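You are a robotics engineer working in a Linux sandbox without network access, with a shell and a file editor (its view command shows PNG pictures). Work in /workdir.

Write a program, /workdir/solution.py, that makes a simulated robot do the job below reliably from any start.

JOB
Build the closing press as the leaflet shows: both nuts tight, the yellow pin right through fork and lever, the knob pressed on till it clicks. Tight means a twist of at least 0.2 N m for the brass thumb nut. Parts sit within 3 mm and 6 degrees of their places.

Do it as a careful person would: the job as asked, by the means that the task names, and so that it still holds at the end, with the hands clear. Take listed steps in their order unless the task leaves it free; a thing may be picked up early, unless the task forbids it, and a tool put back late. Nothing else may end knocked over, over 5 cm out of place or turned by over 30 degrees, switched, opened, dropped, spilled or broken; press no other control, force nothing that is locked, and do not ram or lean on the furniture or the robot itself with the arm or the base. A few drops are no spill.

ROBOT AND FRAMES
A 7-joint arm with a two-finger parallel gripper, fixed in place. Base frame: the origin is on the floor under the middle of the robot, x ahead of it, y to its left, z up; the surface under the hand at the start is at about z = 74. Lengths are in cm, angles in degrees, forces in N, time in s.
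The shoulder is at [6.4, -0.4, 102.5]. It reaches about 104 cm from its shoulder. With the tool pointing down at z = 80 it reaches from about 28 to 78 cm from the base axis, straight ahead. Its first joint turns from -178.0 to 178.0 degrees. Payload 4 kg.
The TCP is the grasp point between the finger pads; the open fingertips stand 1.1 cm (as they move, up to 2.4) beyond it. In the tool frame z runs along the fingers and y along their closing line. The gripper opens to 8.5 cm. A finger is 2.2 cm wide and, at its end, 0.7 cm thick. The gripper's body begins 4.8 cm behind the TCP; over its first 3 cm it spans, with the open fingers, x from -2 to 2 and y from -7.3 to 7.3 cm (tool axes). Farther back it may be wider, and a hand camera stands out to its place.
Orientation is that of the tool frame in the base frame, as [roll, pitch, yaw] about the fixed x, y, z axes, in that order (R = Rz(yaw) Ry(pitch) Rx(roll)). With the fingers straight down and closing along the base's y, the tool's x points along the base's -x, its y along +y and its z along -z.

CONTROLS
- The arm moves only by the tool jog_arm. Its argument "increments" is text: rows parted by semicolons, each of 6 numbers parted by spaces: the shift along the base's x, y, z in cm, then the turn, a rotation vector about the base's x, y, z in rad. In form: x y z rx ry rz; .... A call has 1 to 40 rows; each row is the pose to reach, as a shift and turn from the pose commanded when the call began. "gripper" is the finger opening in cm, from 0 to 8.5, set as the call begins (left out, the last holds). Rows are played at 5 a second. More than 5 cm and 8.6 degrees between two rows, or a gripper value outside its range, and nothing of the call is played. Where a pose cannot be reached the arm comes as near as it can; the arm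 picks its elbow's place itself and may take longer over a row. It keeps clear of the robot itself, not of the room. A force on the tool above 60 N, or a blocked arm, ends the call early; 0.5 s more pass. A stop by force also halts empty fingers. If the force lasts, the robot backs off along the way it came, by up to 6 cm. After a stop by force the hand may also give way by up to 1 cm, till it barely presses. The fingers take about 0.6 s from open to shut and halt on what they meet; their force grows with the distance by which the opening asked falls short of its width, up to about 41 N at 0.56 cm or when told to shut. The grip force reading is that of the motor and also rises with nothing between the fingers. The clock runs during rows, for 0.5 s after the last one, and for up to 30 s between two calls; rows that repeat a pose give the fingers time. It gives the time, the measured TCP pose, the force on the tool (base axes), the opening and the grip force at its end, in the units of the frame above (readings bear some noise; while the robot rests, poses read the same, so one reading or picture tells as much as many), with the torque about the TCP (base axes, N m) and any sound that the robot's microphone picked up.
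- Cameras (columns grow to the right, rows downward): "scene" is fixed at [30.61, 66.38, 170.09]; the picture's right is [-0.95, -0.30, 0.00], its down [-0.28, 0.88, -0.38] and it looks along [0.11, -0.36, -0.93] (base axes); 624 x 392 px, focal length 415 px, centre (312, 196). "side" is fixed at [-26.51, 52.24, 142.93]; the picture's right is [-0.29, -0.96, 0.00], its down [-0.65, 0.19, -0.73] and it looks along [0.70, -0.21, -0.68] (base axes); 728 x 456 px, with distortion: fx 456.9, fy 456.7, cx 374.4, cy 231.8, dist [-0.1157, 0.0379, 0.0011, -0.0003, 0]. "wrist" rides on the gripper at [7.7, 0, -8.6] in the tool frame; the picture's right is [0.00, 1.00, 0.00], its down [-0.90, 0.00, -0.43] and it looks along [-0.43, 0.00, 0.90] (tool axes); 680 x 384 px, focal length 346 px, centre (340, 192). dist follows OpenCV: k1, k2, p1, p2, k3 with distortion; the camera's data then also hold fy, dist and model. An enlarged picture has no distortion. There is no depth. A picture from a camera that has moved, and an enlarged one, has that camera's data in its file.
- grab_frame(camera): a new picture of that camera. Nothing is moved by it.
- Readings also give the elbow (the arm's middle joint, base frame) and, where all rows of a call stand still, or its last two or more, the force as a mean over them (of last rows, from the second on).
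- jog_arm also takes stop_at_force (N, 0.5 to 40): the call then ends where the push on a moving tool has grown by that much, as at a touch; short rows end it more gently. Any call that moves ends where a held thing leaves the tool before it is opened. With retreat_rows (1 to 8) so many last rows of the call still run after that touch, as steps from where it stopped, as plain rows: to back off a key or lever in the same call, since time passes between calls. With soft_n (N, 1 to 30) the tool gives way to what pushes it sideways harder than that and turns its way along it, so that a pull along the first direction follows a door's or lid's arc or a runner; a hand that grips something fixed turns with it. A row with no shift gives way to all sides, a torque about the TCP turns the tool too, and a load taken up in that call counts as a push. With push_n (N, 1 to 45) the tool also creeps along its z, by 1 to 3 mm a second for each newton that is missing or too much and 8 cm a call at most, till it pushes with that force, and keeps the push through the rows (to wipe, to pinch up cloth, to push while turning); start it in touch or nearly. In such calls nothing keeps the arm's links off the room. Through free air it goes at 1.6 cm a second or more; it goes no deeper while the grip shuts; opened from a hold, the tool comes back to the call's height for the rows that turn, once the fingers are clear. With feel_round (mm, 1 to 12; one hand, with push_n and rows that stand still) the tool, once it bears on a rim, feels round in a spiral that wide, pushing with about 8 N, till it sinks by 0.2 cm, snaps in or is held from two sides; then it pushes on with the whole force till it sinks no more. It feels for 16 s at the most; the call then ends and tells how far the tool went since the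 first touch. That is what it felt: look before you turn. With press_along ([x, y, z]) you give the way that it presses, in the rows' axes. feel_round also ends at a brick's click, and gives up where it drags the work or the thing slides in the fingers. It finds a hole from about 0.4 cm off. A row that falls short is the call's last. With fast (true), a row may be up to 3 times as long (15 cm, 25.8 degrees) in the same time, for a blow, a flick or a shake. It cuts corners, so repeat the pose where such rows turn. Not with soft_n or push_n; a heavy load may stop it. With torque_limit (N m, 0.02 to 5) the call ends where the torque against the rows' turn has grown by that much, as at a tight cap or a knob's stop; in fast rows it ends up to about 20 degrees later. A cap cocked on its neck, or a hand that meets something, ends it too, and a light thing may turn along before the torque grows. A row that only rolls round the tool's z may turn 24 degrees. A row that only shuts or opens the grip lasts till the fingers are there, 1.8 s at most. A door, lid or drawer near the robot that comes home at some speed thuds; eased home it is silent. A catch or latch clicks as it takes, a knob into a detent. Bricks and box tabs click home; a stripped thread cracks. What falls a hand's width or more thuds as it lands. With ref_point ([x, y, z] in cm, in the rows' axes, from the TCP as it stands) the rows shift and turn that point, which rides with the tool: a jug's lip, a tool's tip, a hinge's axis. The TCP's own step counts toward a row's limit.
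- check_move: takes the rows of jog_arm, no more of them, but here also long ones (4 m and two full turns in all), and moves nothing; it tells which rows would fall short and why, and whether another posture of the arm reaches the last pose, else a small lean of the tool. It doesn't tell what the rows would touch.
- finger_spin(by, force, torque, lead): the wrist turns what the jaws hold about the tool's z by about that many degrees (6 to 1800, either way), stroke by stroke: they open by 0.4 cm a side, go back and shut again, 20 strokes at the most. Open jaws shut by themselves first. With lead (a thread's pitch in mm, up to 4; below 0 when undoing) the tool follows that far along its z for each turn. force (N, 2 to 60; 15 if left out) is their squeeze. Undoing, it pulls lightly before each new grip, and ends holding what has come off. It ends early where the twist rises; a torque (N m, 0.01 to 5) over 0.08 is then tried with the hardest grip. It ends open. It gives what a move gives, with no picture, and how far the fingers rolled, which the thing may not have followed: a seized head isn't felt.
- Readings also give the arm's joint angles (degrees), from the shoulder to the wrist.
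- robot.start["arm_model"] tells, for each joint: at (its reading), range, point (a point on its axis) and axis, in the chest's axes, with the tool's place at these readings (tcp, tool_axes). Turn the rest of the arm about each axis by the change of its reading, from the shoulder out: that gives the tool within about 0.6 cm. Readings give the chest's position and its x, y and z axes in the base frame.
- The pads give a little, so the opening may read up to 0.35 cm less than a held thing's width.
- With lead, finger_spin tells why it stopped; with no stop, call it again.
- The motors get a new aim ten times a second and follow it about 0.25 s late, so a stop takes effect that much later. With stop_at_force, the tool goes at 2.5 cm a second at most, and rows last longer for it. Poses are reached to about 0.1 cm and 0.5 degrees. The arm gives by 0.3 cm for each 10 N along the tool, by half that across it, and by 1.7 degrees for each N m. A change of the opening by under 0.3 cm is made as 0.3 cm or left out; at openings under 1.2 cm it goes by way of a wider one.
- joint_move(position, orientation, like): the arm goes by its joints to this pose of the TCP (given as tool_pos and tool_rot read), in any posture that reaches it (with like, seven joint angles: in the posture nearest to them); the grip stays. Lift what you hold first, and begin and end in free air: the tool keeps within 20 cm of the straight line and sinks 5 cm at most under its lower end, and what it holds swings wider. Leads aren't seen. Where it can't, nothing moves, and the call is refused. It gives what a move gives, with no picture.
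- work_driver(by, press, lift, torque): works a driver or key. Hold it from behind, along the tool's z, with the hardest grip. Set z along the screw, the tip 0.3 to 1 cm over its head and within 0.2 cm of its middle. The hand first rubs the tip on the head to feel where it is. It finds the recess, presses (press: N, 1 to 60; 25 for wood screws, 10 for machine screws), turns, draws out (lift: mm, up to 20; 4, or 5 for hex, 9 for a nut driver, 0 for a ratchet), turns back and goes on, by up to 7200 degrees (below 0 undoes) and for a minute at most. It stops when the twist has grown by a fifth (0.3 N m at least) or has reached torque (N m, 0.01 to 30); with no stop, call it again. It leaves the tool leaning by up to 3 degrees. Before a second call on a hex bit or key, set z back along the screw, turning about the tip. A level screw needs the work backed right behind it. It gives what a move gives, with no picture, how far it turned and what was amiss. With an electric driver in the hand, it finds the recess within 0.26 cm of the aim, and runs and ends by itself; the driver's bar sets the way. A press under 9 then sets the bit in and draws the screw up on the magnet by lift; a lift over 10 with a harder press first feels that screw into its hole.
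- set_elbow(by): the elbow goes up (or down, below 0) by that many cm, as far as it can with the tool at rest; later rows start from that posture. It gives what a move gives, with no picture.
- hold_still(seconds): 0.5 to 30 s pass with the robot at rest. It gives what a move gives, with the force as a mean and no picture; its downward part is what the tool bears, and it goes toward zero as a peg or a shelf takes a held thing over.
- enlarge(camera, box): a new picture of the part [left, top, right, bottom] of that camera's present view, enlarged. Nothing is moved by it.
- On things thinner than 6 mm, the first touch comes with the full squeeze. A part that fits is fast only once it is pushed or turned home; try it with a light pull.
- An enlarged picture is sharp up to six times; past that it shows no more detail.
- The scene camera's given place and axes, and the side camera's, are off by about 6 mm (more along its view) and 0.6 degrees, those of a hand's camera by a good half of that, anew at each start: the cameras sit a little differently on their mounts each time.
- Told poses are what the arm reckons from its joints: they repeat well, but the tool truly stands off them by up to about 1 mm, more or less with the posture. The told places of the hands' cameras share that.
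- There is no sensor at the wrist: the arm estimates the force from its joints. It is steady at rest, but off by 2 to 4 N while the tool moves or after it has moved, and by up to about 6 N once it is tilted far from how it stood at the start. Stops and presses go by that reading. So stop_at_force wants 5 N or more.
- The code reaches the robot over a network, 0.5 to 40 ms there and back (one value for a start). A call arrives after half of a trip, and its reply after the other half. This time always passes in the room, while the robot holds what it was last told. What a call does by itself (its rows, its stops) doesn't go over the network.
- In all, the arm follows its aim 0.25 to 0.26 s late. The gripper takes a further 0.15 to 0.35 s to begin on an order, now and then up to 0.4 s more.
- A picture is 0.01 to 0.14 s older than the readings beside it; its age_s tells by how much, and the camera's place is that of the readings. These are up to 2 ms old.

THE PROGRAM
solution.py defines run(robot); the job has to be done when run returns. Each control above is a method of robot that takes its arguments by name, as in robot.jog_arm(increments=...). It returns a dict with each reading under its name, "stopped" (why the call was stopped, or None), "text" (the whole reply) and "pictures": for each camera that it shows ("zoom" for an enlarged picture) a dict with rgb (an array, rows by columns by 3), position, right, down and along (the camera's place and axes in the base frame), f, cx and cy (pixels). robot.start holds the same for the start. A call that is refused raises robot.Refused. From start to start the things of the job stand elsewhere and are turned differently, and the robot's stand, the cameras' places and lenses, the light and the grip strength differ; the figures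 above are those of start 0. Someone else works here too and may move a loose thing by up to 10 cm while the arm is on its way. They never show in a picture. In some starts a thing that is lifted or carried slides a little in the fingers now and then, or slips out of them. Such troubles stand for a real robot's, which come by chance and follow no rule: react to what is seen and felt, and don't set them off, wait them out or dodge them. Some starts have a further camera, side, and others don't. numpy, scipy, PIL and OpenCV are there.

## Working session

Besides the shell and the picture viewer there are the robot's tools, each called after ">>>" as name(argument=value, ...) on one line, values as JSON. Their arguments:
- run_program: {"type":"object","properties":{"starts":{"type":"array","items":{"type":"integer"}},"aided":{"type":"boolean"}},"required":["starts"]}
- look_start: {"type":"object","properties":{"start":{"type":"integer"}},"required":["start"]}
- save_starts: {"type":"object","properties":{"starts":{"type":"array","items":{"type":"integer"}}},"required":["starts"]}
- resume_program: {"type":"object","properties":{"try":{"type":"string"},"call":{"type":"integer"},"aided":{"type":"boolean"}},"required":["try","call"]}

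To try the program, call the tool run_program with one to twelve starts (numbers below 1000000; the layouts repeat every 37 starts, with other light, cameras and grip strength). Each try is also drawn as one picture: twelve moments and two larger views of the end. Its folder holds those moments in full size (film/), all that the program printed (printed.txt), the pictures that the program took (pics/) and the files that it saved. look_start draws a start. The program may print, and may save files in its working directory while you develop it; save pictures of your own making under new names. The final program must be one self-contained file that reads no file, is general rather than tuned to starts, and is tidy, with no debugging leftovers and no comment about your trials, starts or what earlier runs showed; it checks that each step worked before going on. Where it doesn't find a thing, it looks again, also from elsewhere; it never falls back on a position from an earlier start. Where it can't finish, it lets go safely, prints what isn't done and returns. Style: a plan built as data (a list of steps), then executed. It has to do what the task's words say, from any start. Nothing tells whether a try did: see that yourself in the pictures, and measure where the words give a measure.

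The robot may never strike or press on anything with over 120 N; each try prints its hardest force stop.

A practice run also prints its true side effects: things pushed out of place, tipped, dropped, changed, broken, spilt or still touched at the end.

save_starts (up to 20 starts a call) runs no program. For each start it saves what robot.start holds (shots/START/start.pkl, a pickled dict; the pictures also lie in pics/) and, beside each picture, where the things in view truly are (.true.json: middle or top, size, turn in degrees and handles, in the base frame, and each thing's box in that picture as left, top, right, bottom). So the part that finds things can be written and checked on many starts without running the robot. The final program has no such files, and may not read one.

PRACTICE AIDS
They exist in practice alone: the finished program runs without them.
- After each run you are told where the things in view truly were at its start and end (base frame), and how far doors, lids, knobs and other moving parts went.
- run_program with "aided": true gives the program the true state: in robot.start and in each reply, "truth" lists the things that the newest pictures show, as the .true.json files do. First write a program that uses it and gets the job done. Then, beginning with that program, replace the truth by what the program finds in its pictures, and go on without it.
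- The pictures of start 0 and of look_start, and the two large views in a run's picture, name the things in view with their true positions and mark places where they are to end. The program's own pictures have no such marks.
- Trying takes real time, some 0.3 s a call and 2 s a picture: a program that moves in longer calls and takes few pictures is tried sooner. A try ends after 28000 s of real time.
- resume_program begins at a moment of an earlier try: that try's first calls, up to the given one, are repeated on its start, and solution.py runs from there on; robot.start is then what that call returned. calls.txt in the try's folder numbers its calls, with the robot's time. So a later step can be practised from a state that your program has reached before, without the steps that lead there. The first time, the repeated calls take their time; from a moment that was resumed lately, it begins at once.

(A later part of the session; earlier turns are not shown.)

```bash
cd /workdir && cat src/10_geom.py src/20_models.py
```

```text
import contextlib
import itertools
from collections import namedtuple

import cv2
import numpy as np
from scipy import ndimage
from scipy.spatial import KDTree
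from scipy.spatial.transform import Rotation

# ---------------------------------------------------------------- poses

X, Y, Z = np.eye(3)


def pose(at=(0, 0, 0), turn=(0, 0, 0)):
    """4x4 pose from a place (cm) and a rotation vector (degrees)."""
    m = np.eye(4)
    m[:3, :3] = Rotation.from_rotvec(np.array(turn, float), degrees=True).as_matrix()
    m[:3, 3] = at
    return m


def inv(m):
    out = np.eye(4)
    out[:3, :3] = m[:3, :3].T
    out[:3, 3] = -m[:3, :3].T @ m[:3, 3]
    return out


def apply(m, points):
    return np.asarray(points, float) @ m[:3, :3].T + m[:3, 3]


def shifted(m, by):
    return pose(by) @ m


def turn_of(m):
    return Rotation.from_matrix(m[:3, :3]).as_rotvec(degrees=True)


def turned(m, turn, about=None):
    """The pose turned by a rotation vector (degrees) about its own origin, or about a point."""
    about = m[:3, 3] if about is None else np.asarray(about, float)
    return pose(about, turn) @ pose(-about) @ m


def blend(a, b, share):
    return shifted(turned(a, share * turn_of(b @ inv(a))), share * (b - a)[:3, 3])


def gap(a, b):
    """Distance (cm) and angle (degrees) between two poses."""
    return np.linalg.norm((a - b)[:3, 3]), np.linalg.norm(turn_of(a @ inv(b)))


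def yaw_of(m):
    return np.degrees(np.arctan2(m[1, 0], m[0, 0]))


def on_end(m):
    """Whether the pose's z points about straight up or down."""
    return abs(m[2, 2]) > 0.95


def wrap(angle, period=360):
    return (angle + period / 2) % period - period / 2


def unit(v):
    return v / (np.linalg.norm(v, axis=-1, keepdims=True) + 1e-12)


def angle_between(a, b):
    return np.degrees(np.arccos(np.clip(unit(a) @ unit(b), -1, 1)))


# ---------------------------------------------------------------- shapes

class Solid:
    """A convex piece of a shape: what lies behind all `faces` and within `radius` of `mid` over the `curved` axes.

    A hole only adds its rims to the outline; a solid that is not drawn only hides and obstructs;
    one without rims runs smoothly into its neighbours.
    `error` is how far (cm) the real edges may lie off.
    """

    def __init__(self, corners, faces, lines=(), curved=(), colour=None, hole=False, drawn=True, rims=True, error=0.02):
        corners = np.array(corners, float)
        self.mid, self.half = (corners.max(0) + corners.min(0)) / 2, np.ptp(corners, axis=0) / 2
        self.faces = np.array(faces, float).reshape(-1, 3)
        self.levels = (corners @ self.faces.T).max(0)
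        self.lines, self.curved = list(lines), list(curved)
        self.radius = self.half[self.curved[0]] if curved else 0.0
        self.colour, self.hole, self.drawn, self.rims, self.error = colour, hole, drawn, rims, error

    def distance(self, points):
        q = points @ self.faces.T - self.levels
        if self.curved:
            q = np.c_[q, np.linalg.norm((points - self.mid)[:, self.curved], axis=1) - self.radius]
        return q.max(1)

    def skin(self, step=0.4):
        """Points spread over the surface."""
        steps = [np.linspace(-h, h, int(2 * h / step) + 2) for h in self.half]
        points = np.stack(np.meshgrid(*steps), -1).reshape(-1, 3)
        if self.curved:
            out = np.linalg.norm(points[:, self.curved], axis=1, keepdims=True)
            points[:, self.curved] *= self.radius / np.maximum(out, self.radius)
        return self.mid + points[np.abs(self.distance(self.mid + points)) < 0.05]

    def entry(self, eye, rays, grow=0.0):
        """Where along each ray from the eye the solid begins (inf for a miss)."""
        rate = rays @ self.faces.T + 1e-12
        cut = (self.levels + grow - self.faces @ eye) / rate
        near = np.where(rate < 0, cut, 0).max(1, initial=0)
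        far = np.where(rate > 0, cut, np.inf).min(1, initial=np.inf)
        if self.curved:
            d, c = rays[:, self.curved], (eye - self.mid)[self.curved]
            a, b = (d * d).sum(1) + 1e-12, d @ c
            disc = b * b - a * (c @ c - (self.radius + grow) ** 2)
            root = np.sqrt(np.maximum(disc, 0))
            near = np.maximum(near, (-b - root) / a)
            far = np.where(disc > 0, np.minimum(far, (-b + root) / a), -1)
        return np.where(near < far, near, np.inf)

    def outline(self, eye, step):
        """Points and directions of the edges, with the contours that a curved face shows to the eye."""
        def shares(length):
            n = max(1, int(length / step))
            return (np.arange(n)[:, None] + 0.5) / n

        def line(a, b):
            t = shares(np.linalg.norm(b - a))
            return a + t * (b - a), np.tile(unit(b - a), (len(t), 1))

        def ring(centre, a, b, radius):
            t = 2 * np.pi * shares(max(2 * np.pi * radius, 12 * step))
            return centre + radius * (np.cos(t) * a + np.sin(t) * b), np.cos(t) * b - np.sin(t) * a

        out = [line(a, b) for a, b in self.lines]
        if self.curved:
            axes = np.eye(3)[self.curved]
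            to_eye = (eye - self.mid) @ axes.T @ axes
            sine = min(self.radius / (np.linalg.norm(to_eye) + 1e-9), 1)
            centre = self.mid + unit(to_eye) * self.radius * sine
            radius = self.radius * np.sqrt(1 - sine ** 2)
            if len(axes) == 2:
                length = self.faces[0] * self.half
                side = radius * unit(np.cross(length, to_eye))
                for s in (-1, 1):
                    if self.rims:
                        out.append(ring(self.mid + s * length, *axes, self.radius))
                    if not self.hole and sine < 1:
                        out.append(line(centre + s * side - length, centre + s * side + length))
            else:
                a = unit(np.cross(to_eye, [0.6, 0.8, 0]))
                out.append(ring(centre, a, unit(np.cross(to_eye, a)), radius))
        return np.hstack([np.zeros((2, 0, 3)), *out])


def span_of(value):
    """A single number stands for the span from minus it to plus it."""
    return (-value, value) if np.isscalar(value) else tuple(sorted(value))


def prism(polygon, span, colour=None, axis=2, **kw):
    """A convex polygon over the other two axes, drawn out along `axis`."""
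    along = np.eye(3)[axis]
    ring = np.insert(np.array(polygon, float), axis, 0, axis=1)
    sides = unit(np.cross(np.roll(ring, -1, 0) - ring, along))
    sides *= np.sign(((ring - ring.mean(0)) * sides).sum(1, keepdims=True))
    low, high = (ring + s * along for s in span_of(span))
    lines = [*zip(low, np.roll(low, -1, 0)), *zip(high, np.roll(high, -1, 0)), *zip(low, high)]
    return Solid([*low, *high], [along, -along, *sides], lines, colour=colour, **kw)


def box(x, y, z, colour=None, **kw):
    (x0, x1), (y0, y1) = span_of(x), span_of(y)
    return prism([(x0, y0), (x1, y0), (x1, y1), (x0, y1)], z, colour, **kw)


def drum(radius, span, colour=None, at=(0, 0), axis=2, **kw):
    along = np.eye(3)[axis]
    corners = [np.insert(np.add(at, s * radius), axis, end) for s, end in zip((-1.0, 1.0), span_of(span))]
    return Solid(corners, [along, -along], curved=[i for i in range(3) if i != axis], colour=colour, **kw)


def bevelled(radius, span, colour=None, bevel=0.06, **kw):
    low, high = span
    return [drum(radius, (low + bevel, high - bevel), colour, **kw), drum(radius - bevel, span, colour, **kw)]


def ball(radius, at, colour=None):
    return Solid([np.add(at, -radius), np.add(at, radius)], [], curved=(0, 1, 2), colour=colour)


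class Body(namedtuple('Body', 'solids pose')):
    """A shape (a list of solids) at a pose."""

    def distance(self, points):
        local = apply(inv(self.pose), points)
        return np.min([s.distance(local) for s in self.solids if not s.hole], axis=0)

    def skin(self):
        return apply(self.pose, np.vstack([s.skin() for s in self.solids if not s.hole]))

    def hides(self, eye, points, grow):
        back = inv(self.pose)
        eye, points = apply(back, eye), apply(back, points)
        return np.min([s.entry(eye, points - eye, grow) for s in self.solids if not s.hole], axis=0) < 1

    def outline(self, eye, step):
        """The edge points (own frame) that the body itself leaves in sight, and their directions."""
        local_eye = apply(inv(self.pose), eye)
        points, tangents = [], []
        for solid in (s for s in self.solids if s.drawn):
            p, t = solid.outline(local_eye, step)
            keep = np.ones(len(p), bool)
            for other in self.solids:
                if other is not solid and not solid.hole and not other.hole:
                    keep &= other.distance(p) > 0.004
            points.append(p[keep])
            tangents.append(t[keep])
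        points, tangents = np.vstack(points), np.vstack(tangents)
        seen = ~self.hides(eye, apply(self.pose, points), -0.012)
        return points[seen], tangents[seen]


# ---------------------------------------------------------------- the hand

WRIST_CAMERA = np.array([[0, -0.9026, -0.4305, 7.68], [1, 0, 0, 0], [0, -0.4305, 0.9026, -8.55], [0, 0, 0, 1]])
PICTURE, FOCAL = np.array([680, 384]), 346
WIDE_OPEN = 8.5
PAD_POINT = 0.8  # a part is held this far behind the fingertips


def fingertip(opening):
    """How far the fingertips stand beyond the TCP."""
    return 2.39 - 0.985 * (5.715 - np.sqrt(5.715 ** 2 - (opening / 2 - 0.55) ** 2))


def pads(opening):
    tip, corner, solids = fingertip(opening), 0.52, []
    for side in (-1, 1):
        y = (side * (opening / 2 + 0.018), side * (opening / 2 + 0.678))
        solids += [box(1.1, y, (tip - 3.75, tip - corner)), box(1.1 - corner, y, (tip - corner, tip))]
        solids += [drum(corner, y, at=(s * (1.1 - corner), tip - corner), axis=1) for s in (-1, 1)]
    return solids


def hand_blocks(shut, opening):
    """The room that the hand takes between two openings: spans of x, |y| and z in the tool frame."""
    tip, inner, outer = fingertip(shut), shut / 2, opening / 2
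    return np.array([
        [(-0.8, 0.8), (inner, outer + 0.7), (tip - 3.75, tip)],
        [(-1.1, 1.1), (inner, outer + 0.7), (tip - 3.75, tip - 0.3)],
        [(-0.7, 0.7), (inner, outer + 1.3), (tip - 4, tip - 0.5)],
        [(-1.9, 1.9), (inner, outer + 2.9), (-5, tip - 3.75)],
        [(-2, 2), (-1, outer + 3.2), (-6.3, -4.8)],
        [(-2, 2), (-1, 5.6 + 0.4 * outer), (-10, -6.3)],
        [(-3.75, 3.75), (-1, 3.75), (-14, -8.3)],
        [(-5.5, -3.2), (-1, 1.6), (-12, -8.3)],
        [(6.7, 9.4), (-1, 1.4), (-13.5, -8.2)],
        [(-4.7, 7.6), (-1, 4.7), (-35, -13.5)]])


# ---------------------------------------------------------------- the kit

PLATE, SHOULDER, POST_TOP, POST_X = 1.6, 9.45, 12.68, 5.5
SIDES = (-1, 1)


def slab(x, y, z, corner, colour):
    """A bar with its upright edges chamfered."""
    (x0, x1), (y0, y1) = span_of(x), span_of(y)
    return prism([(x0, y0 + corner), (x0 + corner, y0), (x1 - corner, y0), (x1, y0 + corner),
                  (x1, y1 - corner), (x1 - corner, y1), (x0 + corner, y1), (x0, y1 - corner)], z, colour)


class Part:
    """A part of the kit, drawn upright with its foot at z = 0.

    fold: how often the shape repeats in a turn about its z (0: it is round); flip: its height, if either end may be up.
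    holds: where it can be gripped, the best first: the point between the pads, the closing axis and the width there.
    turns: the ways in which it can lie on the table, the usual one first.
    """

    def __init__(self, name, solids, fold, holds=(), turns=(0 * Z,), flip=None):
        self.name, self.solids, self.fold, self.holds, self.flip = name, solids, fold, holds, flip
        self.skin = np.vstack([solid.skin() for solid in solids if not solid.hole])
        self.middle = (self.skin.min(0) + self.skin.max(0)) / 2
        self.rests = [self.resting(pose(turn=turn)) if turn.any() else pose() for turn in turns]

    def resting(self, turn):
        return shifted(turn, -apply(turn, self.middle) * (X + Y) - apply(turn, self.skin)[:, 2].min() * Z)


BASE = Part('base', [
    box(7.8, 4.51, (0, PLATE), 'steel'),
    box(2.3, 1.6, (PLATE - 0.6, PLATE), hole=True, drawn=False),
    *(solid for s in SIDES for solid in (
        box((7.8 * s, 10 * s), 1.2, (0, 0.6), 'steel'),
        drum(0.59, (PLATE, SHOULDER), at=(POST_X * s, 0)),
        drum(0.4, (SHOULDER, POST_TOP - 0.15), at=(POST_X * s, 0), drawn=False),
        drum(0.29, (POST_TOP - 0.15, POST_TOP), at=(POST_X * s, 0))))],
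    2)
DIE = Part('die', [
    box(2.2, 1.5, (0, 2.2), 'brass'), box(1.25, 0.43, (1.7, 2.2), hole=True)],
    2, [((0, 0, 2), Y, 3), ((0, 0, 2), X, 4.4), ((0, 0, 1.1), Y, 3), ((0, 0, 1.1), X, 4.4)],
    [0 * Z, 90 * X, 90 * Y, 180 * X])
SPRING = Part('spring', [
    drum(0.87, (0.25, 4.2), 'steel', error=0.12), drum(0.69, (0.25, 4.2), hole=True)],
    0, [((0, 0, 3.7), Y, 1.76), ((0, 0, 2.5), Y, 1.76)], [0 * Z, 90 * Y], flip=4.45)
RAM = Part('ram bar', [
    slab(7, 1.5, (0, 1.4), 0.2, 'steel'), drum(0.6, (0, 1.4), hole=True),
    *(drum(0.72, (0, 1.4), at=(POST_X * s, 0), hole=True) for s in SIDES)],
    2, [((x, 0, 1), Y, 3) for x in (0, -2, 2)], [0 * Z, 90 * X], flip=1.4)
PUNCH = Part('punch', [
    drum(0.5, (0.05, 2.8), 'black'), drum(1.0, (2.8, 3.73), 'black'), drum(0.93, (3.7, 3.8), 'black')],
    0, [((0, 0, 3.55), Y, 2), ((0, 0, 2.8), Y, 2), ((0, 0, 1.3), Y, 1)], [0 * Z, 80 * Y, 180 * Y])
SPACER = Part('spacer', [
    *bevelled(1.3, (0, 2.1), 'red', 0.04), drum(0.745, (0, 2.1), hole=True)],
    0, [((0, 0, 1.3), Y, 2.6), ((0, 0, 2), Y, 2.6), ((0, 0, 1.05), Z, 2.1)], [0 * Z, 90 * Y], flip=2.1)
BRIDGE = Part('bridge', [
    slab(7, (-2.1, 1.5), (0, 1.4), 0.2, 'blue'), box(1.5, (1.5, 5.6), (0, 1.4), 'blue'),
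    box((-1.5, -0.655), (2.7, 5.6), (1.4, 5), 'blue'), box((0.655, 1.4), (2.7, 5.6), (1.4, 5), 'blue'),
    box(0.655, (5.05, 5.6), (1.4, 4.6), 'blue'), box(0.655, (3.8, 5.05), (1.4, 2.8), 'blue', drawn=False),
    drum(0.5, (0.9, 1.4), at=(4, 3.8), axis=0, hole=True),
    drum(0.73, (0, 1.4), hole=True), *(drum(0.53, (0, 1.4), at=(POST_X * s, 0), hole=True) for s in SIDES)],
    1, [((-0.05, 3.9, 3), X, 2.9), *(((3 * s, -0.3, 1), Y, 3.6) for s in SIDES)], [0 * Z, -90 * X, 143 * X])
NUT = Part('thumb nut', [
    drum(1.31, (0.5, 1.5), 'brass'), drum(0.8, (0, 0.5), 'brass'), drum(0.425, (0, 1.5), hole=True)],
    0, [((0, 0, 1.25), Y, 2.65), ((0, 0, 1.7), Y, 2.65), ((0, 0, 0.75), Z, 1.5)], [0 * Z, 90 * Y, 180 * Y])
ROD = Part('push rod', [
    drum(0.597, (0.11, 3.79)), drum(0.51, (0, 3.9), 'steel')],
    0, [((0, 0, 3.5), Y, 1.2), ((0, 0, 2), Y, 1.2), ((0, 0, 1.95), Z, 3.9)], [0 * Z, 90 * Y], flip=3.9)
LEVER = Part('lever', [
    prism([(-5.42, 0), (0.6, 0), (1, 0.4), (1, 1.6), (0.6, 2), (-4.62, 2), (-5.42, 1.5)], 0.6, 'steel', axis=0),
    drum(0.29, (-10.3, -5.42), at=(0, 1.05), axis=1), drum(0.69, (0.63, 1.4), 'steel', at=(0, -10.85)),
    drum(0.31, (1.4, 2.7), at=(0, -10.85)), drum(0.55, 0.6, at=(0, 1), axis=0, hole=True)],
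    1, [((0, y, 1.15), X, 1.2) for y in (-3.4, -4.6, -1.8)], [0 * Z, 90 * Y, -90 * Y])
PIN = Part('pin', [
    *bevelled(0.7, (2.6, 3.8), 'brass'), drum(0.395, (0.4, 2.6), rims=False), drum(0.2, (-0.02, 0))],
    0, [*(((0, 0, z), Y, 1.4) for z in (4.05, 3.2, 2.3)), ((0, 0, 1.3), Y, 0.8), ((0, 0, 1.9), Z, 3.8)],
    [83 * Y, 115 * Y, 180 * Y])
KNOB = Part('knob', [
    ball(1.4, (0, 0, 1.1), 'black')],
    0, [((0, 0, 1.25), Y, 2.78)])
RACK = Part('rack', [
    slab(2.02, (-6.2, 2.06), (0, 2.3), 0.15, 'wood'), box(2.02, (2.06, 6.24), (0, 0.45), 'wood'),
    box((-1.81, 0.23), (3.43, 5.88), (0.45, 1.77), 'wood'),
    drum(0.54, (0, 2.3), at=(0, -4.18), hole=True), drum(0.64, (0, 2.3), hole=True)],
    1)
PLAINEST_FIRST = [BRIDGE, RACK, RAM, DIE, SPACER, NUT, KNOB, LEVER, PIN, PUNCH, ROD, SPRING]
```

```bash
cd /workdir && cat src/30_vision.py src/35_spot.py
```

```text
# ---------------------------------------------------------------- pictures

# Hues as log(red / green) and log(blue / green), against the grey of the press's base.
HUES = {'mat': (-0.23, -0.15), 'steel': (0.01, 0.02), 'red': (0.9, -0.1), 'brass': (0.24, -0.9),
        'blue': (-0.3, 0.42), 'wood': (0.3, -0.3)}
BLACK_BELOW = -0.68


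class View:
    """A picture with its camera. `mount` corrects the told place of the camera; `grey` is its white balance."""

    def __init__(self, picture, mount=None, grey=None):
        self.rgb, self.grey = np.ascontiguousarray(picture['rgb']), grey
        self.f, self.centre = picture['f'], np.array([picture['cx'], picture['cy']]) - 0.5
        self.size = np.array(self.rgb.shape[1::-1])
        self.told = pose(picture['position'])
        axes = np.column_stack([picture['right'], picture['down'], picture['along']])
        self.told[:3, :3] = Rotation.from_matrix(axes).as_matrix()
        self.pose = self.told if mount is None else self.told @ mount
        self._slopes, self._masks = None, {}

    @property
    def eye(self):
        return self.pose[:3, 3]

    def project(self, points, camera=None):
        p = apply(inv(self.pose if camera is None else camera), points)
        return self.f * p[..., :2] / np.maximum(p[..., 2:], 0.1) + self.centre

    def rays(self, pixels):
        p = (np.asarray(pixels, float) - self.centre) / self.f
        return np.concatenate([p, np.ones_like(p[..., :1])], -1) @ self.pose[:3, :3].T

    def on_level(self, pixels, z):
        rays = self.rays(pixels)
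        return self.eye + rays * (z - self.eye[2]) / np.minimum(rays[..., 2:], -1e-3)

    def shows(self, pixels, margin=3):
        return ((pixels > margin) & (pixels < self.size - 1 - margin)).all(-1)

    def scale(self, point):
        """Pixels to the cm at that point."""
        return self.f / max((point - self.eye) @ self.pose[:3, 2], 1)

    def tones(self, pixels=None):
        """The two hue values and the log of the brightness, at these pixels or everywhere."""
        rgb = cv2.blur(self.rgb, (3, 3)) if pixels is None else sample(self.rgb, pixels[None])[0]
        logs = np.log(rgb + np.float32(3))
        return np.stack([logs[..., 0] - logs[..., 1], logs[..., 2] - logs[..., 1], logs[..., 1]], -1)

    def has_colour(self, colour, pixels=None):
        a, b, light = np.moveaxis(self.tones(pixels) - self.grey, -1, 0)
        nearest = np.argmin([(a - u) ** 2 + (b - v) ** 2 for u, v in HUES.values()], axis=0)
        if colour in ('steel', 'black'):
            return (nearest == list(HUES).index('steel')) & ((light < BLACK_BELOW) == (colour == 'black'))
        return nearest == list(HUES).index(colour)

    def mask(self, colour):
        if colour not in self._masks:
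            self._masks[colour] = self.has_colour(colour).astype(np.uint8)
        return self._masks[colour]

    def soft(self):
        return cv2.GaussianBlur(np.sqrt(self.rgb.astype(np.float32) + 6), (0, 0), 0.9)

    def edge_profiles(self, pixels, normals, reach):
        """Edge strength (in units of the picture's grain) along each normal, at every half pixel."""
        if self._slopes is None:
            slopes = [cv2.Sobel(self.soft(), cv2.CV_32F, *d) for d in ((1, 0), (0, 1))]
            grain = max(np.median(np.linalg.norm(slopes[0][::3, ::3], axis=2)), 0.08)
            self._slopes = [s / grain for s in slopes]
        offsets = np.arange(-2 * reach, 2 * reach + 1) / 2
        tangents = normals[:, ::-1] * [1, -1]
        line = pixels[:, None] + offsets[:, None] * normals[:, None]
        gx, gy = (np.mean([sample(s, line + k * tangents[:, None]) for k in (-1.2, 0, 1.2)], axis=0)
                  for s in self._slopes)
        across, along = (np.linalg.norm(gx * d[:, :1, None] + gy * d[:, 1:, None], axis=2)
                         for d in (normals, tangents))
        return np.maximum(across - 0.6 * along, 0)


def sample(image, pixels):
    return cv2.remap(image, pixels.astype(np.float32), None, cv2.INTER_LINEAR, borderMode=cv2.BORDER_REPLICATE)


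class Edges:
    """The outline of a body as a view should show it, and the edges found in the picture near to it."""

    def __init__(self, view, body, others=(), reach=4, count=400):
        self.view, self.reach = view, int(np.ceil(reach))
        scale = view.scale(body.pose[:3, 3])
        step = max(3 / scale, sum(s.half.sum() for s in body.solids if s.drawn) * 3 / count)
        points, tangents = body.outline(view.eye, step)
        world = apply(body.pose, points)
        pixels = view.project(world)
        ahead = view.project(apply(body.pose, points + 0.01 * tangents)) - pixels
        keep = view.shows(pixels) & (np.linalg.norm(ahead, axis=1) > 0.002 * scale)
        for other in others:
            keep &= ~other.hides(view.eye, world, 0.03)
        self.points, self.pixels = points[keep], pixels[keep]
        self.normals = unit(ahead[keep])[:, ::-1] * [1, -1]
        self.peaks = np.zeros((len(self.points), 4 * self.reach + 1))
        self.offsets = self.peaks + np.arange(-2 * self.reach, 2 * self.reach + 1) / 2
        if len(self.points):
            g = view.edge_profiles(self.pixels, self.normals, self.reach)
            left, mid, right = g[:, :-2], g[:, 1:-1], g[:, 2:]
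            top = (mid > left) & (mid >= right) & (mid > 2.0)
            self.peaks[:, 1:-1] = top * mid / (mid + 6)
            self.offsets[:, 1:-1] += top * 0.25 * (left - right) / np.minimum(left - 2 * mid + right, -1e-6)

    def travel(self, body_pose, camera=None):
        """How far (pixels) each point lies along its normal with the body at that pose."""
        return ((self.view.project(apply(body_pose, self.points), camera) - self.pixels) * self.normals).sum(1)

    def support(self, travel, width):
        """Mean edge strength met by the outline, for each row of `travel`."""
        span = np.arange(-int(4 * width), int(4 * width) + 1)
        padded = np.pad(self.peaks, ((0, 0), (len(span), len(span))))
        spread = np.max([np.roll(padded, k, 1) * np.exp(-0.5 * (k / 2 / width) ** 2) for k in span], axis=0)
        index = np.clip(np.rint(2 * (travel + self.reach)).astype(int) + len(span), 0, spread.shape[1] - 1)
        return spread[np.arange(len(self.points)), index].sum(-1)

    def match(self, travel, width):
        """Offset and weight of the likeliest edge for each point."""
        likely = self.peaks / (1 + ((self.offsets - travel[:, None]) / width) ** 2) ** 2
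        best = likely.argmax(1)
        rows = np.arange(len(best))
        return self.offsets[rows, best], likely[rows, best]


def jacobian(function, x, steps):
    base = function(x)
    return base, np.column_stack([(function(x + d) - base) / h for d, h in zip(np.diag(steps), steps)])


def refine(edges, travel, x, spread, widths=(2.5, 1.5, 1.0, 0.8, 0.7, 0.7), trust=1.0):
    """Least squares on the matched edges; travel(x) lists each outline's travel, `spread` is the prior on x."""
    for width in widths:
        now, slope = jacobian(lambda v: np.concatenate(travel(v)), x, spread * 1e-3)
        found = [e.match(t, width) for e, t in zip(edges, travel(x))]
        goal, weight = (np.concatenate(column) for column in zip(*found))
        weight = weight * trust
        normal = slope.T @ (weight[:, None] * slope) + np.diag(1 / spread ** 2)
        x = x + np.linalg.solve(normal, slope.T @ (weight * (goal - now)) - x / spread ** 2)
    return x


Fit = namedtuple('Fit', 'pose score count')


def fit_body(views, body, spread, others=(), rounds=2, pivot=None):
    """Moves a body until its outline lies on the edges in the views.

    `spread` is how far it may be off: shifts (cm) and turns (degrees) along and about the axes of `pivot`.
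    The score is the share of the outline that meets an edge.
    """
    spread = np.array(spread, float)
    spread[3:] *= any(len(solid.curved) < 3 for solid in body.solids)
    free = spread > 0
    pivot = pose(body.pose[:3, 3]) if pivot is None else pivot
    start = inv(pivot) @ body.pose
    random = np.random.default_rng(0)

    def placed(x):
        full = np.zeros(6)
        full[free] = x
        return pivot @ pose(full[:3], full[3:]) @ start

    size = max(np.linalg.norm(np.abs(apply(start, s.mid)) + s.half) for s in body.solids)
    slack = np.hypot(spread[:3].max(), np.radians(spread[3:].max()) * size)
    error = max(s.error for s in body.solids) * max(view.scale(pivot[:3, 3]) for view in views)
    x, spread = np.zeros(free.sum()), spread[free]
    for attempt in range(rounds):
        wide = attempt == 0
        edges = [Edges(v, Body(body.solids, placed(x)), others,
                       np.clip(1.6 * slack * v.scale(pivot[:3, 3]), 4, 70) if wide else 5) for v in views]
        edges = [e for e in edges if len(e.points)]
        if sum(len(e.points) for e in edges) < 12:
            return Fit(body.pose, 0.0, 0)
        if wide:
            slopes = [jacobian(lambda v: e.travel(placed(v)), x, spread * 1e-3)[1] for e in edges]
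            elite, noise = np.zeros((1, len(x))), np.diag(spread * 0.7)
            for width in np.geomspace(max(1.5, edges[0].reach / 10), 1.0, 5):
                tries = elite[random.integers(len(elite), size=1500)] + random.normal(size=(1500, len(x))) @ noise
                tries = np.vstack([elite, np.clip(tries, -1.5 * spread, 1.5 * spread)])
                merit = sum(e.support(tries @ s.T, width) for e, s in zip(edges, slopes))
                elite = tries[np.argsort(-merit)[:24]]
                noise = 0.45 * np.linalg.cholesky(np.atleast_2d(np.cov(elite.T)) + np.diag((0.02 * spread) ** 2)).T
            x = elite[0]
        trust = min(30 / np.mean([len(e.points) for e in edges]), 1) / max(error, 1) ** 2
        x = refine(edges, lambda v: [e.travel(placed(v)) for e in edges], x, spread, trust=trust)
    met = np.concatenate([e.match(e.travel(placed(x)), 1.6)[1] for e in edges])
    return Fit(placed(x), float(np.mean(np.minimum(met / 0.35, 1))), len(met))


def top_side(body):
    """The points that the body shows from above, by their colour."""
    skin, back = body.skin(), inv(body.pose)
    low, high = skin.min(0), skin.max(0)
    spots = low + np.random.default_rng(0).random((500, 3)) * (high - low) * (X + Y)
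    eye = apply(back, (low + high) / 2 + 500 * Z)
    rays = apply(back, spots) - eye
    depths = np.array([s.entry(eye, rays, 0.02 if s.hole else -0.04) for s in body.solids])
    for index, solid in enumerate(body.solids):
        on = (depths.argmin(0) == index) & np.isfinite(depths[index])
        if solid.colour and on.any():
            yield solid.colour, apply(body.pose, eye + rays[on] * depths[index, on, None])


def colour_share(views, body, others=()):
    """How much of the body's top side has its colour in the views."""
    hits = []
    for (colour, points), view in itertools.product(top_side(body), views):
        seen = view.shows(view.project(points))
        for other in others:
            seen &= ~other.hides(view.eye, points, 0.03)
        if seen.any():
            hits.append(view.has_colour(colour, view.project(points[seen])))
    return float(np.concatenate(hits).mean()) if hits else 0.0


def calibrate(base_views, finger_views, base_pose, mount):
    """Fits the wrist camera's mount and the base's pose to views of the base and of the robot's own fingers."""
    for spread in (0.3, 0.3, 0.1):
        edges, starts = [], []
        for view, solids, at in ([(v, BASE.solids, base_pose) for v in base_views]
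                                 + [(v, pads(w), np.eye(4)) for v, w in finger_views]):
            view.pose = view.told @ mount
            loose = (1, 1, 1, 0, 0, 4) if solids is BASE.solids else (1, 1, 1, 0, 0, 2)
            starts.append(fit_body([view], Body(solids, at), spread * np.array(loose)).pose)
            edges.append(Edges(view, Body(solids, starts[-1]), count=600))

        def travel(x):
            places = [base_pose @ pose(x[6:9], x[9] * Z)] * len(base_views) + [np.eye(4)] * len(finger_views)
            return [e.travel(p, e.view.told @ mount @ pose(x[:3], x[3:6])) for e, p in zip(edges, places)]

        prior = np.array([0.4] * 6 + [1, 1, 1, 2])
        x = np.zeros(10)
        for _ in range(2):
            now, slope = jacobian(lambda v: np.concatenate(travel(v)), x, prior * 1e-3)
            x = x - np.linalg.solve(slope.T @ slope + np.diag(1 / prior ** 2), slope.T @ now + x / prior ** 2)
        x = refine(edges, travel, x, prior, (3, 2, 2, 1.5))
        mount, base_pose = mount @ pose(x[:3], x[3:6]), base_pose @ pose(x[6:9], x[9] * Z)
    return mount, base_pose


class Plan:
    """The views laid flat over a patch of the table, on any level, to look for a shape from above."""

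    def __init__(self, views, frame, half, cell=0.125):
        self.views, self.cell = views, cell
        self.size = tuple(int(2 * h / cell) for h in half)
        self.corner = frame @ pose([-half[0], -half[1], 0])
        self._maps = {}

    def flat(self, view, image, level):
        """The image as it falls on that level, and where it does."""
        to_camera = inv(view.pose) @ self.corner @ pose(level * Z)
        lens = np.array([[view.f, 0, view.centre[0]], [0, view.f, view.centre[1]], [0, 0, 1]])
        warp = lens @ (to_camera[:3, [0, 1, 3]] * [self.cell, self.cell, 1])
        inside = np.pad(np.ones(view.size[::-1] - 8, np.float32), 4)
        return [cv2.warpPerspective(i, warp, self.size, flags=cv2.WARP_INVERSE_MAP | cv2.INTER_LINEAR)
                for i in (image, inside)]

    def layer(self, kind, level):
        """The mean over the views of a colour's mask or, for 'edges', of the edges' doubled angles (cosine, sine)."""
        if (kind, level) not in self._maps:
            total, count = 0, 0.25
            for view in self.views:
                if kind == 'edges':
                    image, seen = self.flat(view, view.soft(), level)
                    gx, gy = (cv2.Sobel(image, cv2.CV_32F, *d) for d in ((1, 0), (0, 1)))
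                    image = np.array([np.einsum('ijk,ijk->ij', *pair) for pair in ((gx - gy, gx + gy), (2 * gx, gy))])
                    image /= np.hypot(*image) + 2.5
                else:
                    image, seen = self.flat(view, view.mask(kind)[..., None].astype(np.float32), level)
                total, count = total + seen * image.reshape(-1, *seen.shape), count + seen
            self._maps[kind, level] = [cv2.GaussianBlur(m, (0, 0), 0.8) for m in total / count]
        return self._maps[kind, level]

    def agreement(self, kind, points, weights):
        """For each cell, the weighted sum over a layer at these points round it."""
        half = int(np.abs(points[:, :2]).max() / self.cell) + 2
        columns, rows = np.rint(points[:, :2] / self.cell).astype(int).T + half
        levels, total = np.round(points[:, 2] * 2) / 2, 0
        for level in np.unique(levels):
            on = levels == level
            if on.mean() > 0.15:
                for found, wanted in zip(self.layer(kind, level), weights):
                    kernel = np.zeros((2 * half + 1, 2 * half + 1), np.float32)
                    np.add.at(kernel, (rows[on], columns[on]), wanted[on])
                    total = total + cv2.filter2D(found, -1, kernel, borderType=cv2.BORDER_CONSTANT)
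        return total

    def spot(self, part, rest, most):
        """The poses at which the part, lying that way, best meets edges and, once the light is known, its colours."""
        body = Body(part.solids, rest)
        points, tangents = body.outline(apply(rest, part.middle) + 30 * Z, 0.15)
        points, tangents = apply(rest, points), tangents @ rest[:3, :3].T
        points, tangents = (a[np.abs(tangents[:, 2]) < 0.5] for a in (points, tangents))
        radius = np.linalg.norm(points[:, :2], axis=1).max()
        fold = part.fold if on_end(rest) else 1
        patches = [] if self.views[0].grey is None else list(top_side(body))
        area = sum(len(patch) for _, patch in patches)
        scores, best_yaw = np.zeros((2, *self.size[::-1]), np.float32)
        for yaw in np.arange(0, 360 / fold, max(4, 14 / radius)) if fold else [0]:
            turn = pose(turn=yaw * Z)
            doubled = 2 * np.arctan2(*apply(turn, tangents)[:, 1::-1].T) + np.pi
            score = self.agreement('edges', apply(turn, points), np.array([np.cos(doubled), np.sin(doubled)]))
            if patches:
                score *= 0.3 + sum(self.agreement(colour, apply(turn, patch), np.ones((1, len(patch))))
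                                   for colour, patch in patches) / area
            best_yaw[score > scores] = yaw
            scores = np.maximum(scores, score)
        scores /= len(points)
        if patches:
            scores *= np.minimum(cv2.blur(self.layer('mat', 0)[0], (int((2 * radius + 3) / self.cell),) * 2) / 0.25, 1)
        rows, columns = np.nonzero((scores == cv2.dilate(scores, np.ones((15, 15)))) & (scores > 0.1))
        peaks = sorted(zip(rows, columns), key=lambda at: -scores[at])[:most]
        return [(self.corner @ pose([c * self.cell, r * self.cell, 0], best_yaw[r, c] * Z) @ rest, scores[r, c])
                for r, c in peaks]
```

```bash
cd /workdir && cat src/60_grip.py x/log.py res.sh lg.sh tr.sh sub.py
```

```text
# ---------------------------------------------------------------- choosing a grip

PLAY = 1.0  # how much wider than a part the fingers open
MARGINS = np.array([0.12, 0.12, 0.15, 0.3, 0.4, 0.4, 0.4, 0.4, 0.4, 0.5])  # the least room round each of hand_blocks
LEANS = range(-50, 51, 5)

# tool: the pose that takes the part; in_hand: the part in the tool frame; seat: the part where it is let go.
Grip = namedtuple('Grip', 'cost tool width in_hand seat')


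def lowest(tool, width):
    """The height of the hand's lowest point."""
    ends = hand_blocks(width, width + PLAY)
    ends[:, 1, 0] = -ends[:, 1, 1]
    return tool[2, 3] + (ends * tool[2, :3, None]).min(2).sum(1).min()


def effort(tool, width, obstacles, table):
    """How awkward a tool pose is, with the fingers round a part of that width; inf where it cannot be."""
    twist, lean = twist_and_lean(tool)
    if abs(twist) > 160 or not reachable(tool) or lowest(tool, width) < table + 0.1:
        return np.inf
    blocks = hand_blocks(width, width + PLAY)
    local = apply(inv(tool), obstacles)
    local[:, 1] = np.abs(local[:, 1])
    outside = np.maximum(blocks[:, None, :, 0] - local, local - blocks[:, None, :, 1]).clip(0)
    room = (np.sqrt(np.einsum('ijk,ijk->ij', outside, outside).min(1, initial=99)) / MARGINS).min()
    if room < 1:
        return np.inf
    stretch = np.linalg.norm(wrist_of(tool))
    return (np.linalg.norm(lean) + 40 / min(room, 5) + 0.02 * abs(twist) + 0.6 * max(abs(twist) - 120, 0)
            + 2 * max(stretch - FARTHEST + 3, NEAREST + 2 - stretch, 0))


def closings(part, at, axis):
    """The level lines along which the fingers can shut on the part's axis."""
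    if part.fold or axis is Z:
        return [s * at[:3, :3] @ axis for s in SIDES if abs(at[2, :3] @ axis) < 0.2]
    if on_end(at):
        return [pose(turn=yaw * Z)[:3, 1] for yaw in range(0, 360, 15)]
    return [s * np.cross(Z, at[:3, 2]) for s in SIDES]


def pinching(point, closing, width, lean=0):
    """The tool pose that has this point between its pads."""
    y = unit(closing * (X + Y))
    tool = np.eye(4)
    tool[:3] = np.column_stack([np.cross(y, -Z), y, -Z, point])
    return tool @ pose(turn=lean * Y) @ pose((PAD_POINT - fingertip(width)) * Z)


def squeezed(part, in_hand, axis):
    """The part in the tool frame once the pads have set it straight."""
    if not part.fold and axis is not Z:
        in_hand = in_hand @ pose(turn=np.degrees(np.arctan2(-in_hand[1, 0], in_hand[1, 1])) * Z)
    across = in_hand[:3, :3] @ axis
    return turned(in_hand, np.degrees(np.cross(across, np.sign(across[1]) * Y)), apply(in_hand, part.middle))


def holds(thing):
    """All ways to take the thing, the plainest first: (what speaks against it, its pose, the hold, closing, lean)."""
    part, at = thing
    either_end = [at, at @ pose(part.flip * Z, 180 * Y)] if part.flip else [at]
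    return sorted(((15 * min(rank, 1) + abs(lean), end, hold, closing, lean)
                   for end in either_end if not part.flip or end[2, 2] > -0.5
                   for rank, hold in enumerate(part.holds)
                   for closing in closings(part, end, hold[1]) for lean in LEANS), key=lambda way: way[0])


def best_grip(thing, around, seats, seat_effort, table):
    """The grip that is least awkward at both ends, or None. seat_effort(tool, width) rates the far end."""
    best, far_end = None, {}
    near, own = around[np.linalg.norm(around - middle_of(thing), axis=1) < 22], skin_of([thing])
    for against, at, (point, axis, width), closing, lean in holds(thing):
        if best and against + 16 > best.cost:
            break
        tool = pinching(apply(at, point), closing, width, lean)
        tool = shifted(tool, np.clip(table + 0.16 - lowest(tool, width), 0, 1.3) * Z)
        in_hand = squeezed(thing.part, inv(tool) @ at, axis)
        key = tuple(np.round(in_hand, 2).flat)
        if key not in far_end:
            far_end[key] = min((seat_effort(seat @ inv(in_hand), width), k) for k, seat in enumerate(seats))
        cost, index = far_end[key]
        if cost < (best.cost if best else np.inf):
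            beside_pads = own[np.abs(apply(inv(tool), own)[:, 1]) > width / 2 + 0.2]
            cost += against - abs(lean) + effort(tool, width, np.vstack([near, beside_pads]), table)
        if cost < (best.cost if best else np.inf):
            best = Grip(cost, tool, width, in_hand, seats[index])
    return best


def lifting_cost(thing, around, table):
    """The cost of the least awkward grip, wherever the thing is to go."""
    grip = best_grip(thing, around, [thing.pose], lambda tool, width: 0, table)
    return grip.cost if grip else np.inf


def best_drag(thing, around, table):
    """The tool pose with the shut fingers on the thing's top, and the shift that brings it into the open; or None."""
    skin, middle = skin_of([thing]), middle_of(thing)
    top = np.r_[middle[:2], skin[np.linalg.norm((skin - middle)[:, :2], axis=1) < 1, 2].max()]
    beside, everything = KDTree(around[around[:, 2] < top[2] + 0.3, :2]), KDTree(around[:, :2])

    def crowding(shift):
        return (0.6 - beside.query((skin + shift)[:, :2])[0]).clip(0).sum()

    def merit(shift):
        reach = np.linalg.norm((middle + shift - SHOULDER_AT)[:2])
        room = everything.query((skin + shift)[:, :2])[0].clip(0, 4)
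        return room.min() + room.mean() - 0.2 * np.linalg.norm(shift) - 0.2 * max(abs(reach - 50) - 10, 0)

    shifts, limit = [], 1.1 * crowding(0) + 0.1
    for yaw in range(0, 360, 15):
        line = np.arange(0.5, 6.1, 0.5)[:, None] * pose(turn=yaw * Z)[:3, 0]
        shifts += list(itertools.takewhile(lambda shift: crowding(shift) <= limit, line))[3::2]
    tools = [pinching(top, pose(turn=yaw * Z)[:3, 1], 0, lean) for yaw in range(0, 360, 30) for lean in LEANS[2:-2]]
    tools = [shifted(tool, (top[2] - lowest(tool, 0)) * Z) for tool in tools]
    tools = sorted(((effort(tool, 0, around, table), tool) for tool in tools), key=lambda pair: pair[0])[:30]
    for shift in sorted(shifts, key=merit, reverse=True)[:30]:
        for _, tool in tools:
            if all(effort(shifted(tool, share * shift), 0, around, table) < np.inf for share in (0, 1, 0.3, 0.65)):
                return tool, shift
    return None
import pickle as _pickle, sys as _sys, time as _time, traceback as _tb
np.set_printoptions(precision=2, suppress=True, linewidth=200)
_log = open('log.txt', 'w', buffering=1)
_S = dict(calls=0, pics=0, fits=[], builder=None, truth=None)
def note(*a):
    print(*[np.round(x, 3) if isinstance(x, (float, np.ndarray)) else x for x in a], file=_log)
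_KIND = {'brass die': DIE, 'ram bar': RAM, 'black punch': PUNCH, 'blue bridge': BRIDGE, 'push rod': ROD, 'steel lever': LEVER,
         'yellow pivot pin': PIN, 'return spring': SPRING, 'red spacer': SPACER, 'black ball knob': KNOB, 'brass thumb nut': NUT, 'pin rack': RACK}
_CENTRE = {'die': (0, 0, 1.1), 'ram bar': (0, 0, .7), 'punch': (0, 0, 1.9), 'bridge': (0, 1.75, 2.5), 'push rod': (0, 0, 1.95), 'lever': (0, -5.25, 1.35),
           'pin': (0, 0, 1.9), 'spring': (0, 0, 2.25), 'spacer': (0, 0, 1.05), 'knob': (0, 0, 1.25), 'thumb nut': (0, 0, .75), 'rack': (0, 0, 1.15)}
def _truth_of(part, at):
    c = apply(at, _CENTRE[part.name]); T = [t for t in _S['truth'] or [] if _KIND.get(t['name']) is part]
    if not T: return ''
    t = min(T, key=lambda t: np.linalg.norm(c - t['centre']))
    T = _S['builder'].hand.tool
    if _S['builder'].held and _S['builder'].held.part is part: return f"inhand err {T[:3, :3].T @ (t['centre'] - c)} at {apply(inv(T), t['centre']).round(2)} tilt {t.get('tilt')}"
    return f"truth-fit {np.round(t['centre'] - c, 2)} tilt {t.get('tilt')} yaw {t.get('yaw')}"
class _Robot:
    def __init__(s, r): s.r = r; s.start = r.start; s.Refused = r.Refused
    def __getattr__(s, n):
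        def f(**k):
            r = getattr(s.r, n)(**k); _S['calls'] += 1
            if r.get('truth'): _S['truth'] = r['truth']
            if n == 'enlarge': _S['pics'] += 1
            elif n != 'check_move':
                who = '<'.join(fr.name for fr in _tb.extract_stack()[-2:-7:-1] if fr.name not in ('jog', 'move', 'call', 'run', 'f', '_run', '_do_step'))
                extra = {a: (np.round(b, 2).tolist()) for a, b in k.items() if a not in ('increments', 'like', 'orientation', 'press_along')}
                std = ('stopped', 'text', 'time_s', 'tool_pos', 'tool_rot', 'wrist_force', 'moment', 'width', 'grasp_force', 'joint angles', 'elbow', 'truth', 'pictures', 'chest position', 'chest axes', 'mean force', "joints allow a turn about the tool's z of")
                odd = {a: b for a, b in r.items() if a not in std and not a.startswith('stopped in')}
                if ('look' not in who and 'travel' not in who) or r['stopped'] or r.get('heard') or abs(r['joint angles'][2]) > 60:
                    note(f"  #{_S['calls']} t{r['time_s']:.0f} {n if n != 'jog_arm' else ''} {who} {extra or ''} p{r['tool_pos']} F{r['wrist_force']} w{r['width']} q3={r['joint angles'][2]:.0f} q7={r['joint angles'][6]:.0f}", (r['stopped'] or '').replace("the force on the tool changed by as much as was asked; the commanded pose now lies on the row's line, as far along as the tool got", 'touch'), odd or '')
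            return r
        return f
_View_init = View.__init__
def _vi(s, *a, **k): _View_init(s, *a, **k); s.number = _S['pics']
View.__init__ = _vi
_fit_body = fit_body
def _name(solids): return next((p for p in [BASE] + PLAINEST_FIRST if p.solids is solids), None)
def fit_body(views, body, spread, others=(), rounds=2, pivot=None):
    fit = _fit_body(views, body, spread, others, rounds, pivot)
    who = _sys._getframe(1).f_code.co_name; who = _sys._getframe(2).f_code.co_name if who == '<genexpr>' else who; part = _name(body.solids)
    if who != 'calibrate' and not any(fr.name == 'candidates' for fr in _tb.extract_stack()[-5:]):
        pv = pose(body.pose[:3, 3]) if pivot is None else pivot; d = inv(pv) @ fit.pose @ inv(body.pose) @ pv
        note(f" fit{len(_S['fits'])} {who} {part and part.name} score {fit.score:.2f} n{fit.count} d{d[:3, 3].round(2)} r{turn_of(d).round(1)}", _truth_of(part, fit.pose) if part and part is not BASE else '')
        _S['fits'].append(dict(who=who, part=part and part.name, pics=[v.number for v in views], cams=[v.pose for v in views], grey=views[0].grey, pose=body.pose, spread=spread, pivot=pivot, fit=tuple(fit),
                               others=[((_name(o.solids).name if _name(o.solids) else _S['builder'].hand.opening), o.pose) for o in others]))
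    return fit
_B_init = Builder.__init__
def _bi(s, r, p): _B_init(s, r, p); _S['builder'] = s
Builder.__init__ = _bi
_best = best_grip
def best_grip(thing, around, *a):
    t = _time.process_time(); g = _best(thing, around, *a)
    who = _sys._getframe(2).f_code.co_name
    if who not in ('fetch', 'shift', 'prepare'): return g
    if g: note(' grip', who, thing.part.name, 'cost %.0f' % g.cost, 'pick', np.hstack(twist_and_lean(g.tool))[:3].round(), 'place', np.hstack(twist_and_lean(g.seat @ inv(g.in_hand)))[:3].round(), 'r', np.linalg.norm((g.tool[:3, 3] - SHOULDER_AT)[:2]), len(around), 'cpu', _time.process_time() - t)
    else: note(' no grip', who, thing.part.name); _pickle.dump((thing.part.name, thing.pose, around), open('nogrip.pkl', 'wb'))
    return g
_T_init = Trouble.__init__
def _ti(s, *a): note('TROUBLE', *a); Exception.__init__(s, *a)
Trouble.__init__ = _ti
_PARTS = {p.name: p for p in [BASE] + PLAINEST_FIRST}
def _dump(b, tag):
    th = lambda L: [(t.part.name, t.pose) for t in L]
    _pickle.dump(dict(call=_S['calls'], frame=b.bench.frame, built=th(b.bench.built), loose=th(b.bench.loose), mount=b.hand.mount, grey=b.hand.grey, ceiling=b.hand.ceiling, aim=b.hand.aim,
                      held=b.held and th([b.held]), width=b.hand.holding), open(f'state_{tag}.pkl', 'wb'))
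def _restore(b, run, tag):
    d = _pickle.load(open(f'/workdir/runs/{run}/state_{tag}.pkl', 'rb')); th = lambda L: [Thing(_PARTS[n], p) for n, p in L]
    b.bench.frame, b.bench.built, b.bench.loose = d['frame'], th(d['built']), th(d['loose'])
    b.hand.mount, b.hand.grey, b.hand.ceiling, b.hand.aim = d['mount'], d['grey'], d['ceiling'], d['aim']
    b.held = d['held'] and th(d['held'])[0]; b.hand.holding = b.held and d['width']; _S['calls'] = d['call']
_do = Builder.do
def _do_step(b, step):
    index = [s is step for s in PLAN].index(True)
    note('STEP', index, step.name, 'call', _S['calls']); _dump(b, index); _do(b, step); _dump(b, index + 1); note('DONE', index, 'call', _S['calls'])
Builder.do = _do_step
_G_init = GiveUp.__init__
def _gi(s, *a): note('GAVE UP', *a); Exception.__init__(s, *a)
GiveUp.__init__ = _gi
_drag = best_drag
def best_drag(thing, around, table):
    w = _drag(thing, around, table); note('DRAG', thing.part.name, w and w[1]); return w
_clear = Bench.clearing
def _cl(s, part):
    r = _clear(s, part); note('STAGE', part.name, apply(inv(s.frame), r[0][:3, 3])); return r
Bench.clearing = _cl
_run = run
def run(robot):
    t = _time.time()
    try: _run(_Robot(robot))
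    except (Trouble, GiveUp) as e: print('Trouble', e); note('GAVE UP', e)
    finally:
        b = _S['builder']
        _pickle.dump(dict(pics=_S["pics"], fits=_S["fits"], frame=b.bench.frame, mount=b.hand.mount), open('fits.pkl', 'wb'))
        print('real', round(_time.time() - t), 'cpu', round(_time.process_time()), 'pics', _S['pics'])
#!/bin/bash
# res.sh RUN FROM TO [extra files]: build a program that goes on from step FROM of that run
cd /workdir; echo "RUN, FROM, TO = '$1', $2, $3" > x/arg.py; r=$1; f=$2; shift 3; ./build.sh x/log.py x/arg.py x/res.py "$@" >/dev/null
python3 -c "import pickle; print('call', pickle.load(open('runs/$r/state_$f.pkl','rb'))['call'])"
#!/bin/bash
# lg.sh RUN [width]: the log without the routine moves
grep -v "#.* line_up<\|let_go<\|travel<look\|#.* take<\|#.* hover<\|grip<take\|^DONE" /workdir/runs/$1/log.txt | sed 's/<do_step//g; s/<do / /; s/stop_at_force/saf/; s/; the commanded pose is now the measured one//; s/<genexpr>/held/; s/  */ /g' | cut -c1-${2:-210}
#!/bin/bash
# tr.sh PREFIX: troubles per run
for d in runs/$1*; do echo "== $(basename $d)"; grep "^STEP\|TROUBLE\|GAVE\|heard\|no grip f\|^DRAG\|^STAGE" $d/log.txt | sed 's/^STEP \([0-9]*\).*call \([0-9]*\)/S\1@\2/; s/.*heard.: .\([a-z ]*\).*/[\1]/; s/^TROUBLE//' | cut -c1-90 | uniq -c | awk '{c=$1; $1=""; printf "%s%s;", $0, (c>1? " x" c : "")}' | sed 's/\( S[0-9]*@[0-9]*;\)*\( S[0-9]*@[0-9]*;\)/\2/g' | cut -c1-${2:-600}; echo; done
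def sub(f,a,b):
    f='/workdir/'+f; s=open(f).read(); assert s.count(a)==1,(f,s.count(a),a); open(f,'w').write(s.replace(a,b))
def cut(f,a,e,b=''):
    f='/workdir/'+f; s=open(f).read(); i=s.index(a); j=s.index(e,i+1) if e else len(s); open(f,'w').write(s[:i]+b+s[j:])
G,M,V,S,H,B,R,U,L=['src/10_geom.py','src/20_models.py','src/30_vision.py','src/35_spot.py','src/40_hand.py','src/50_bench.py','src/60_grip.py','src/70_build.py','x/log.py']
```

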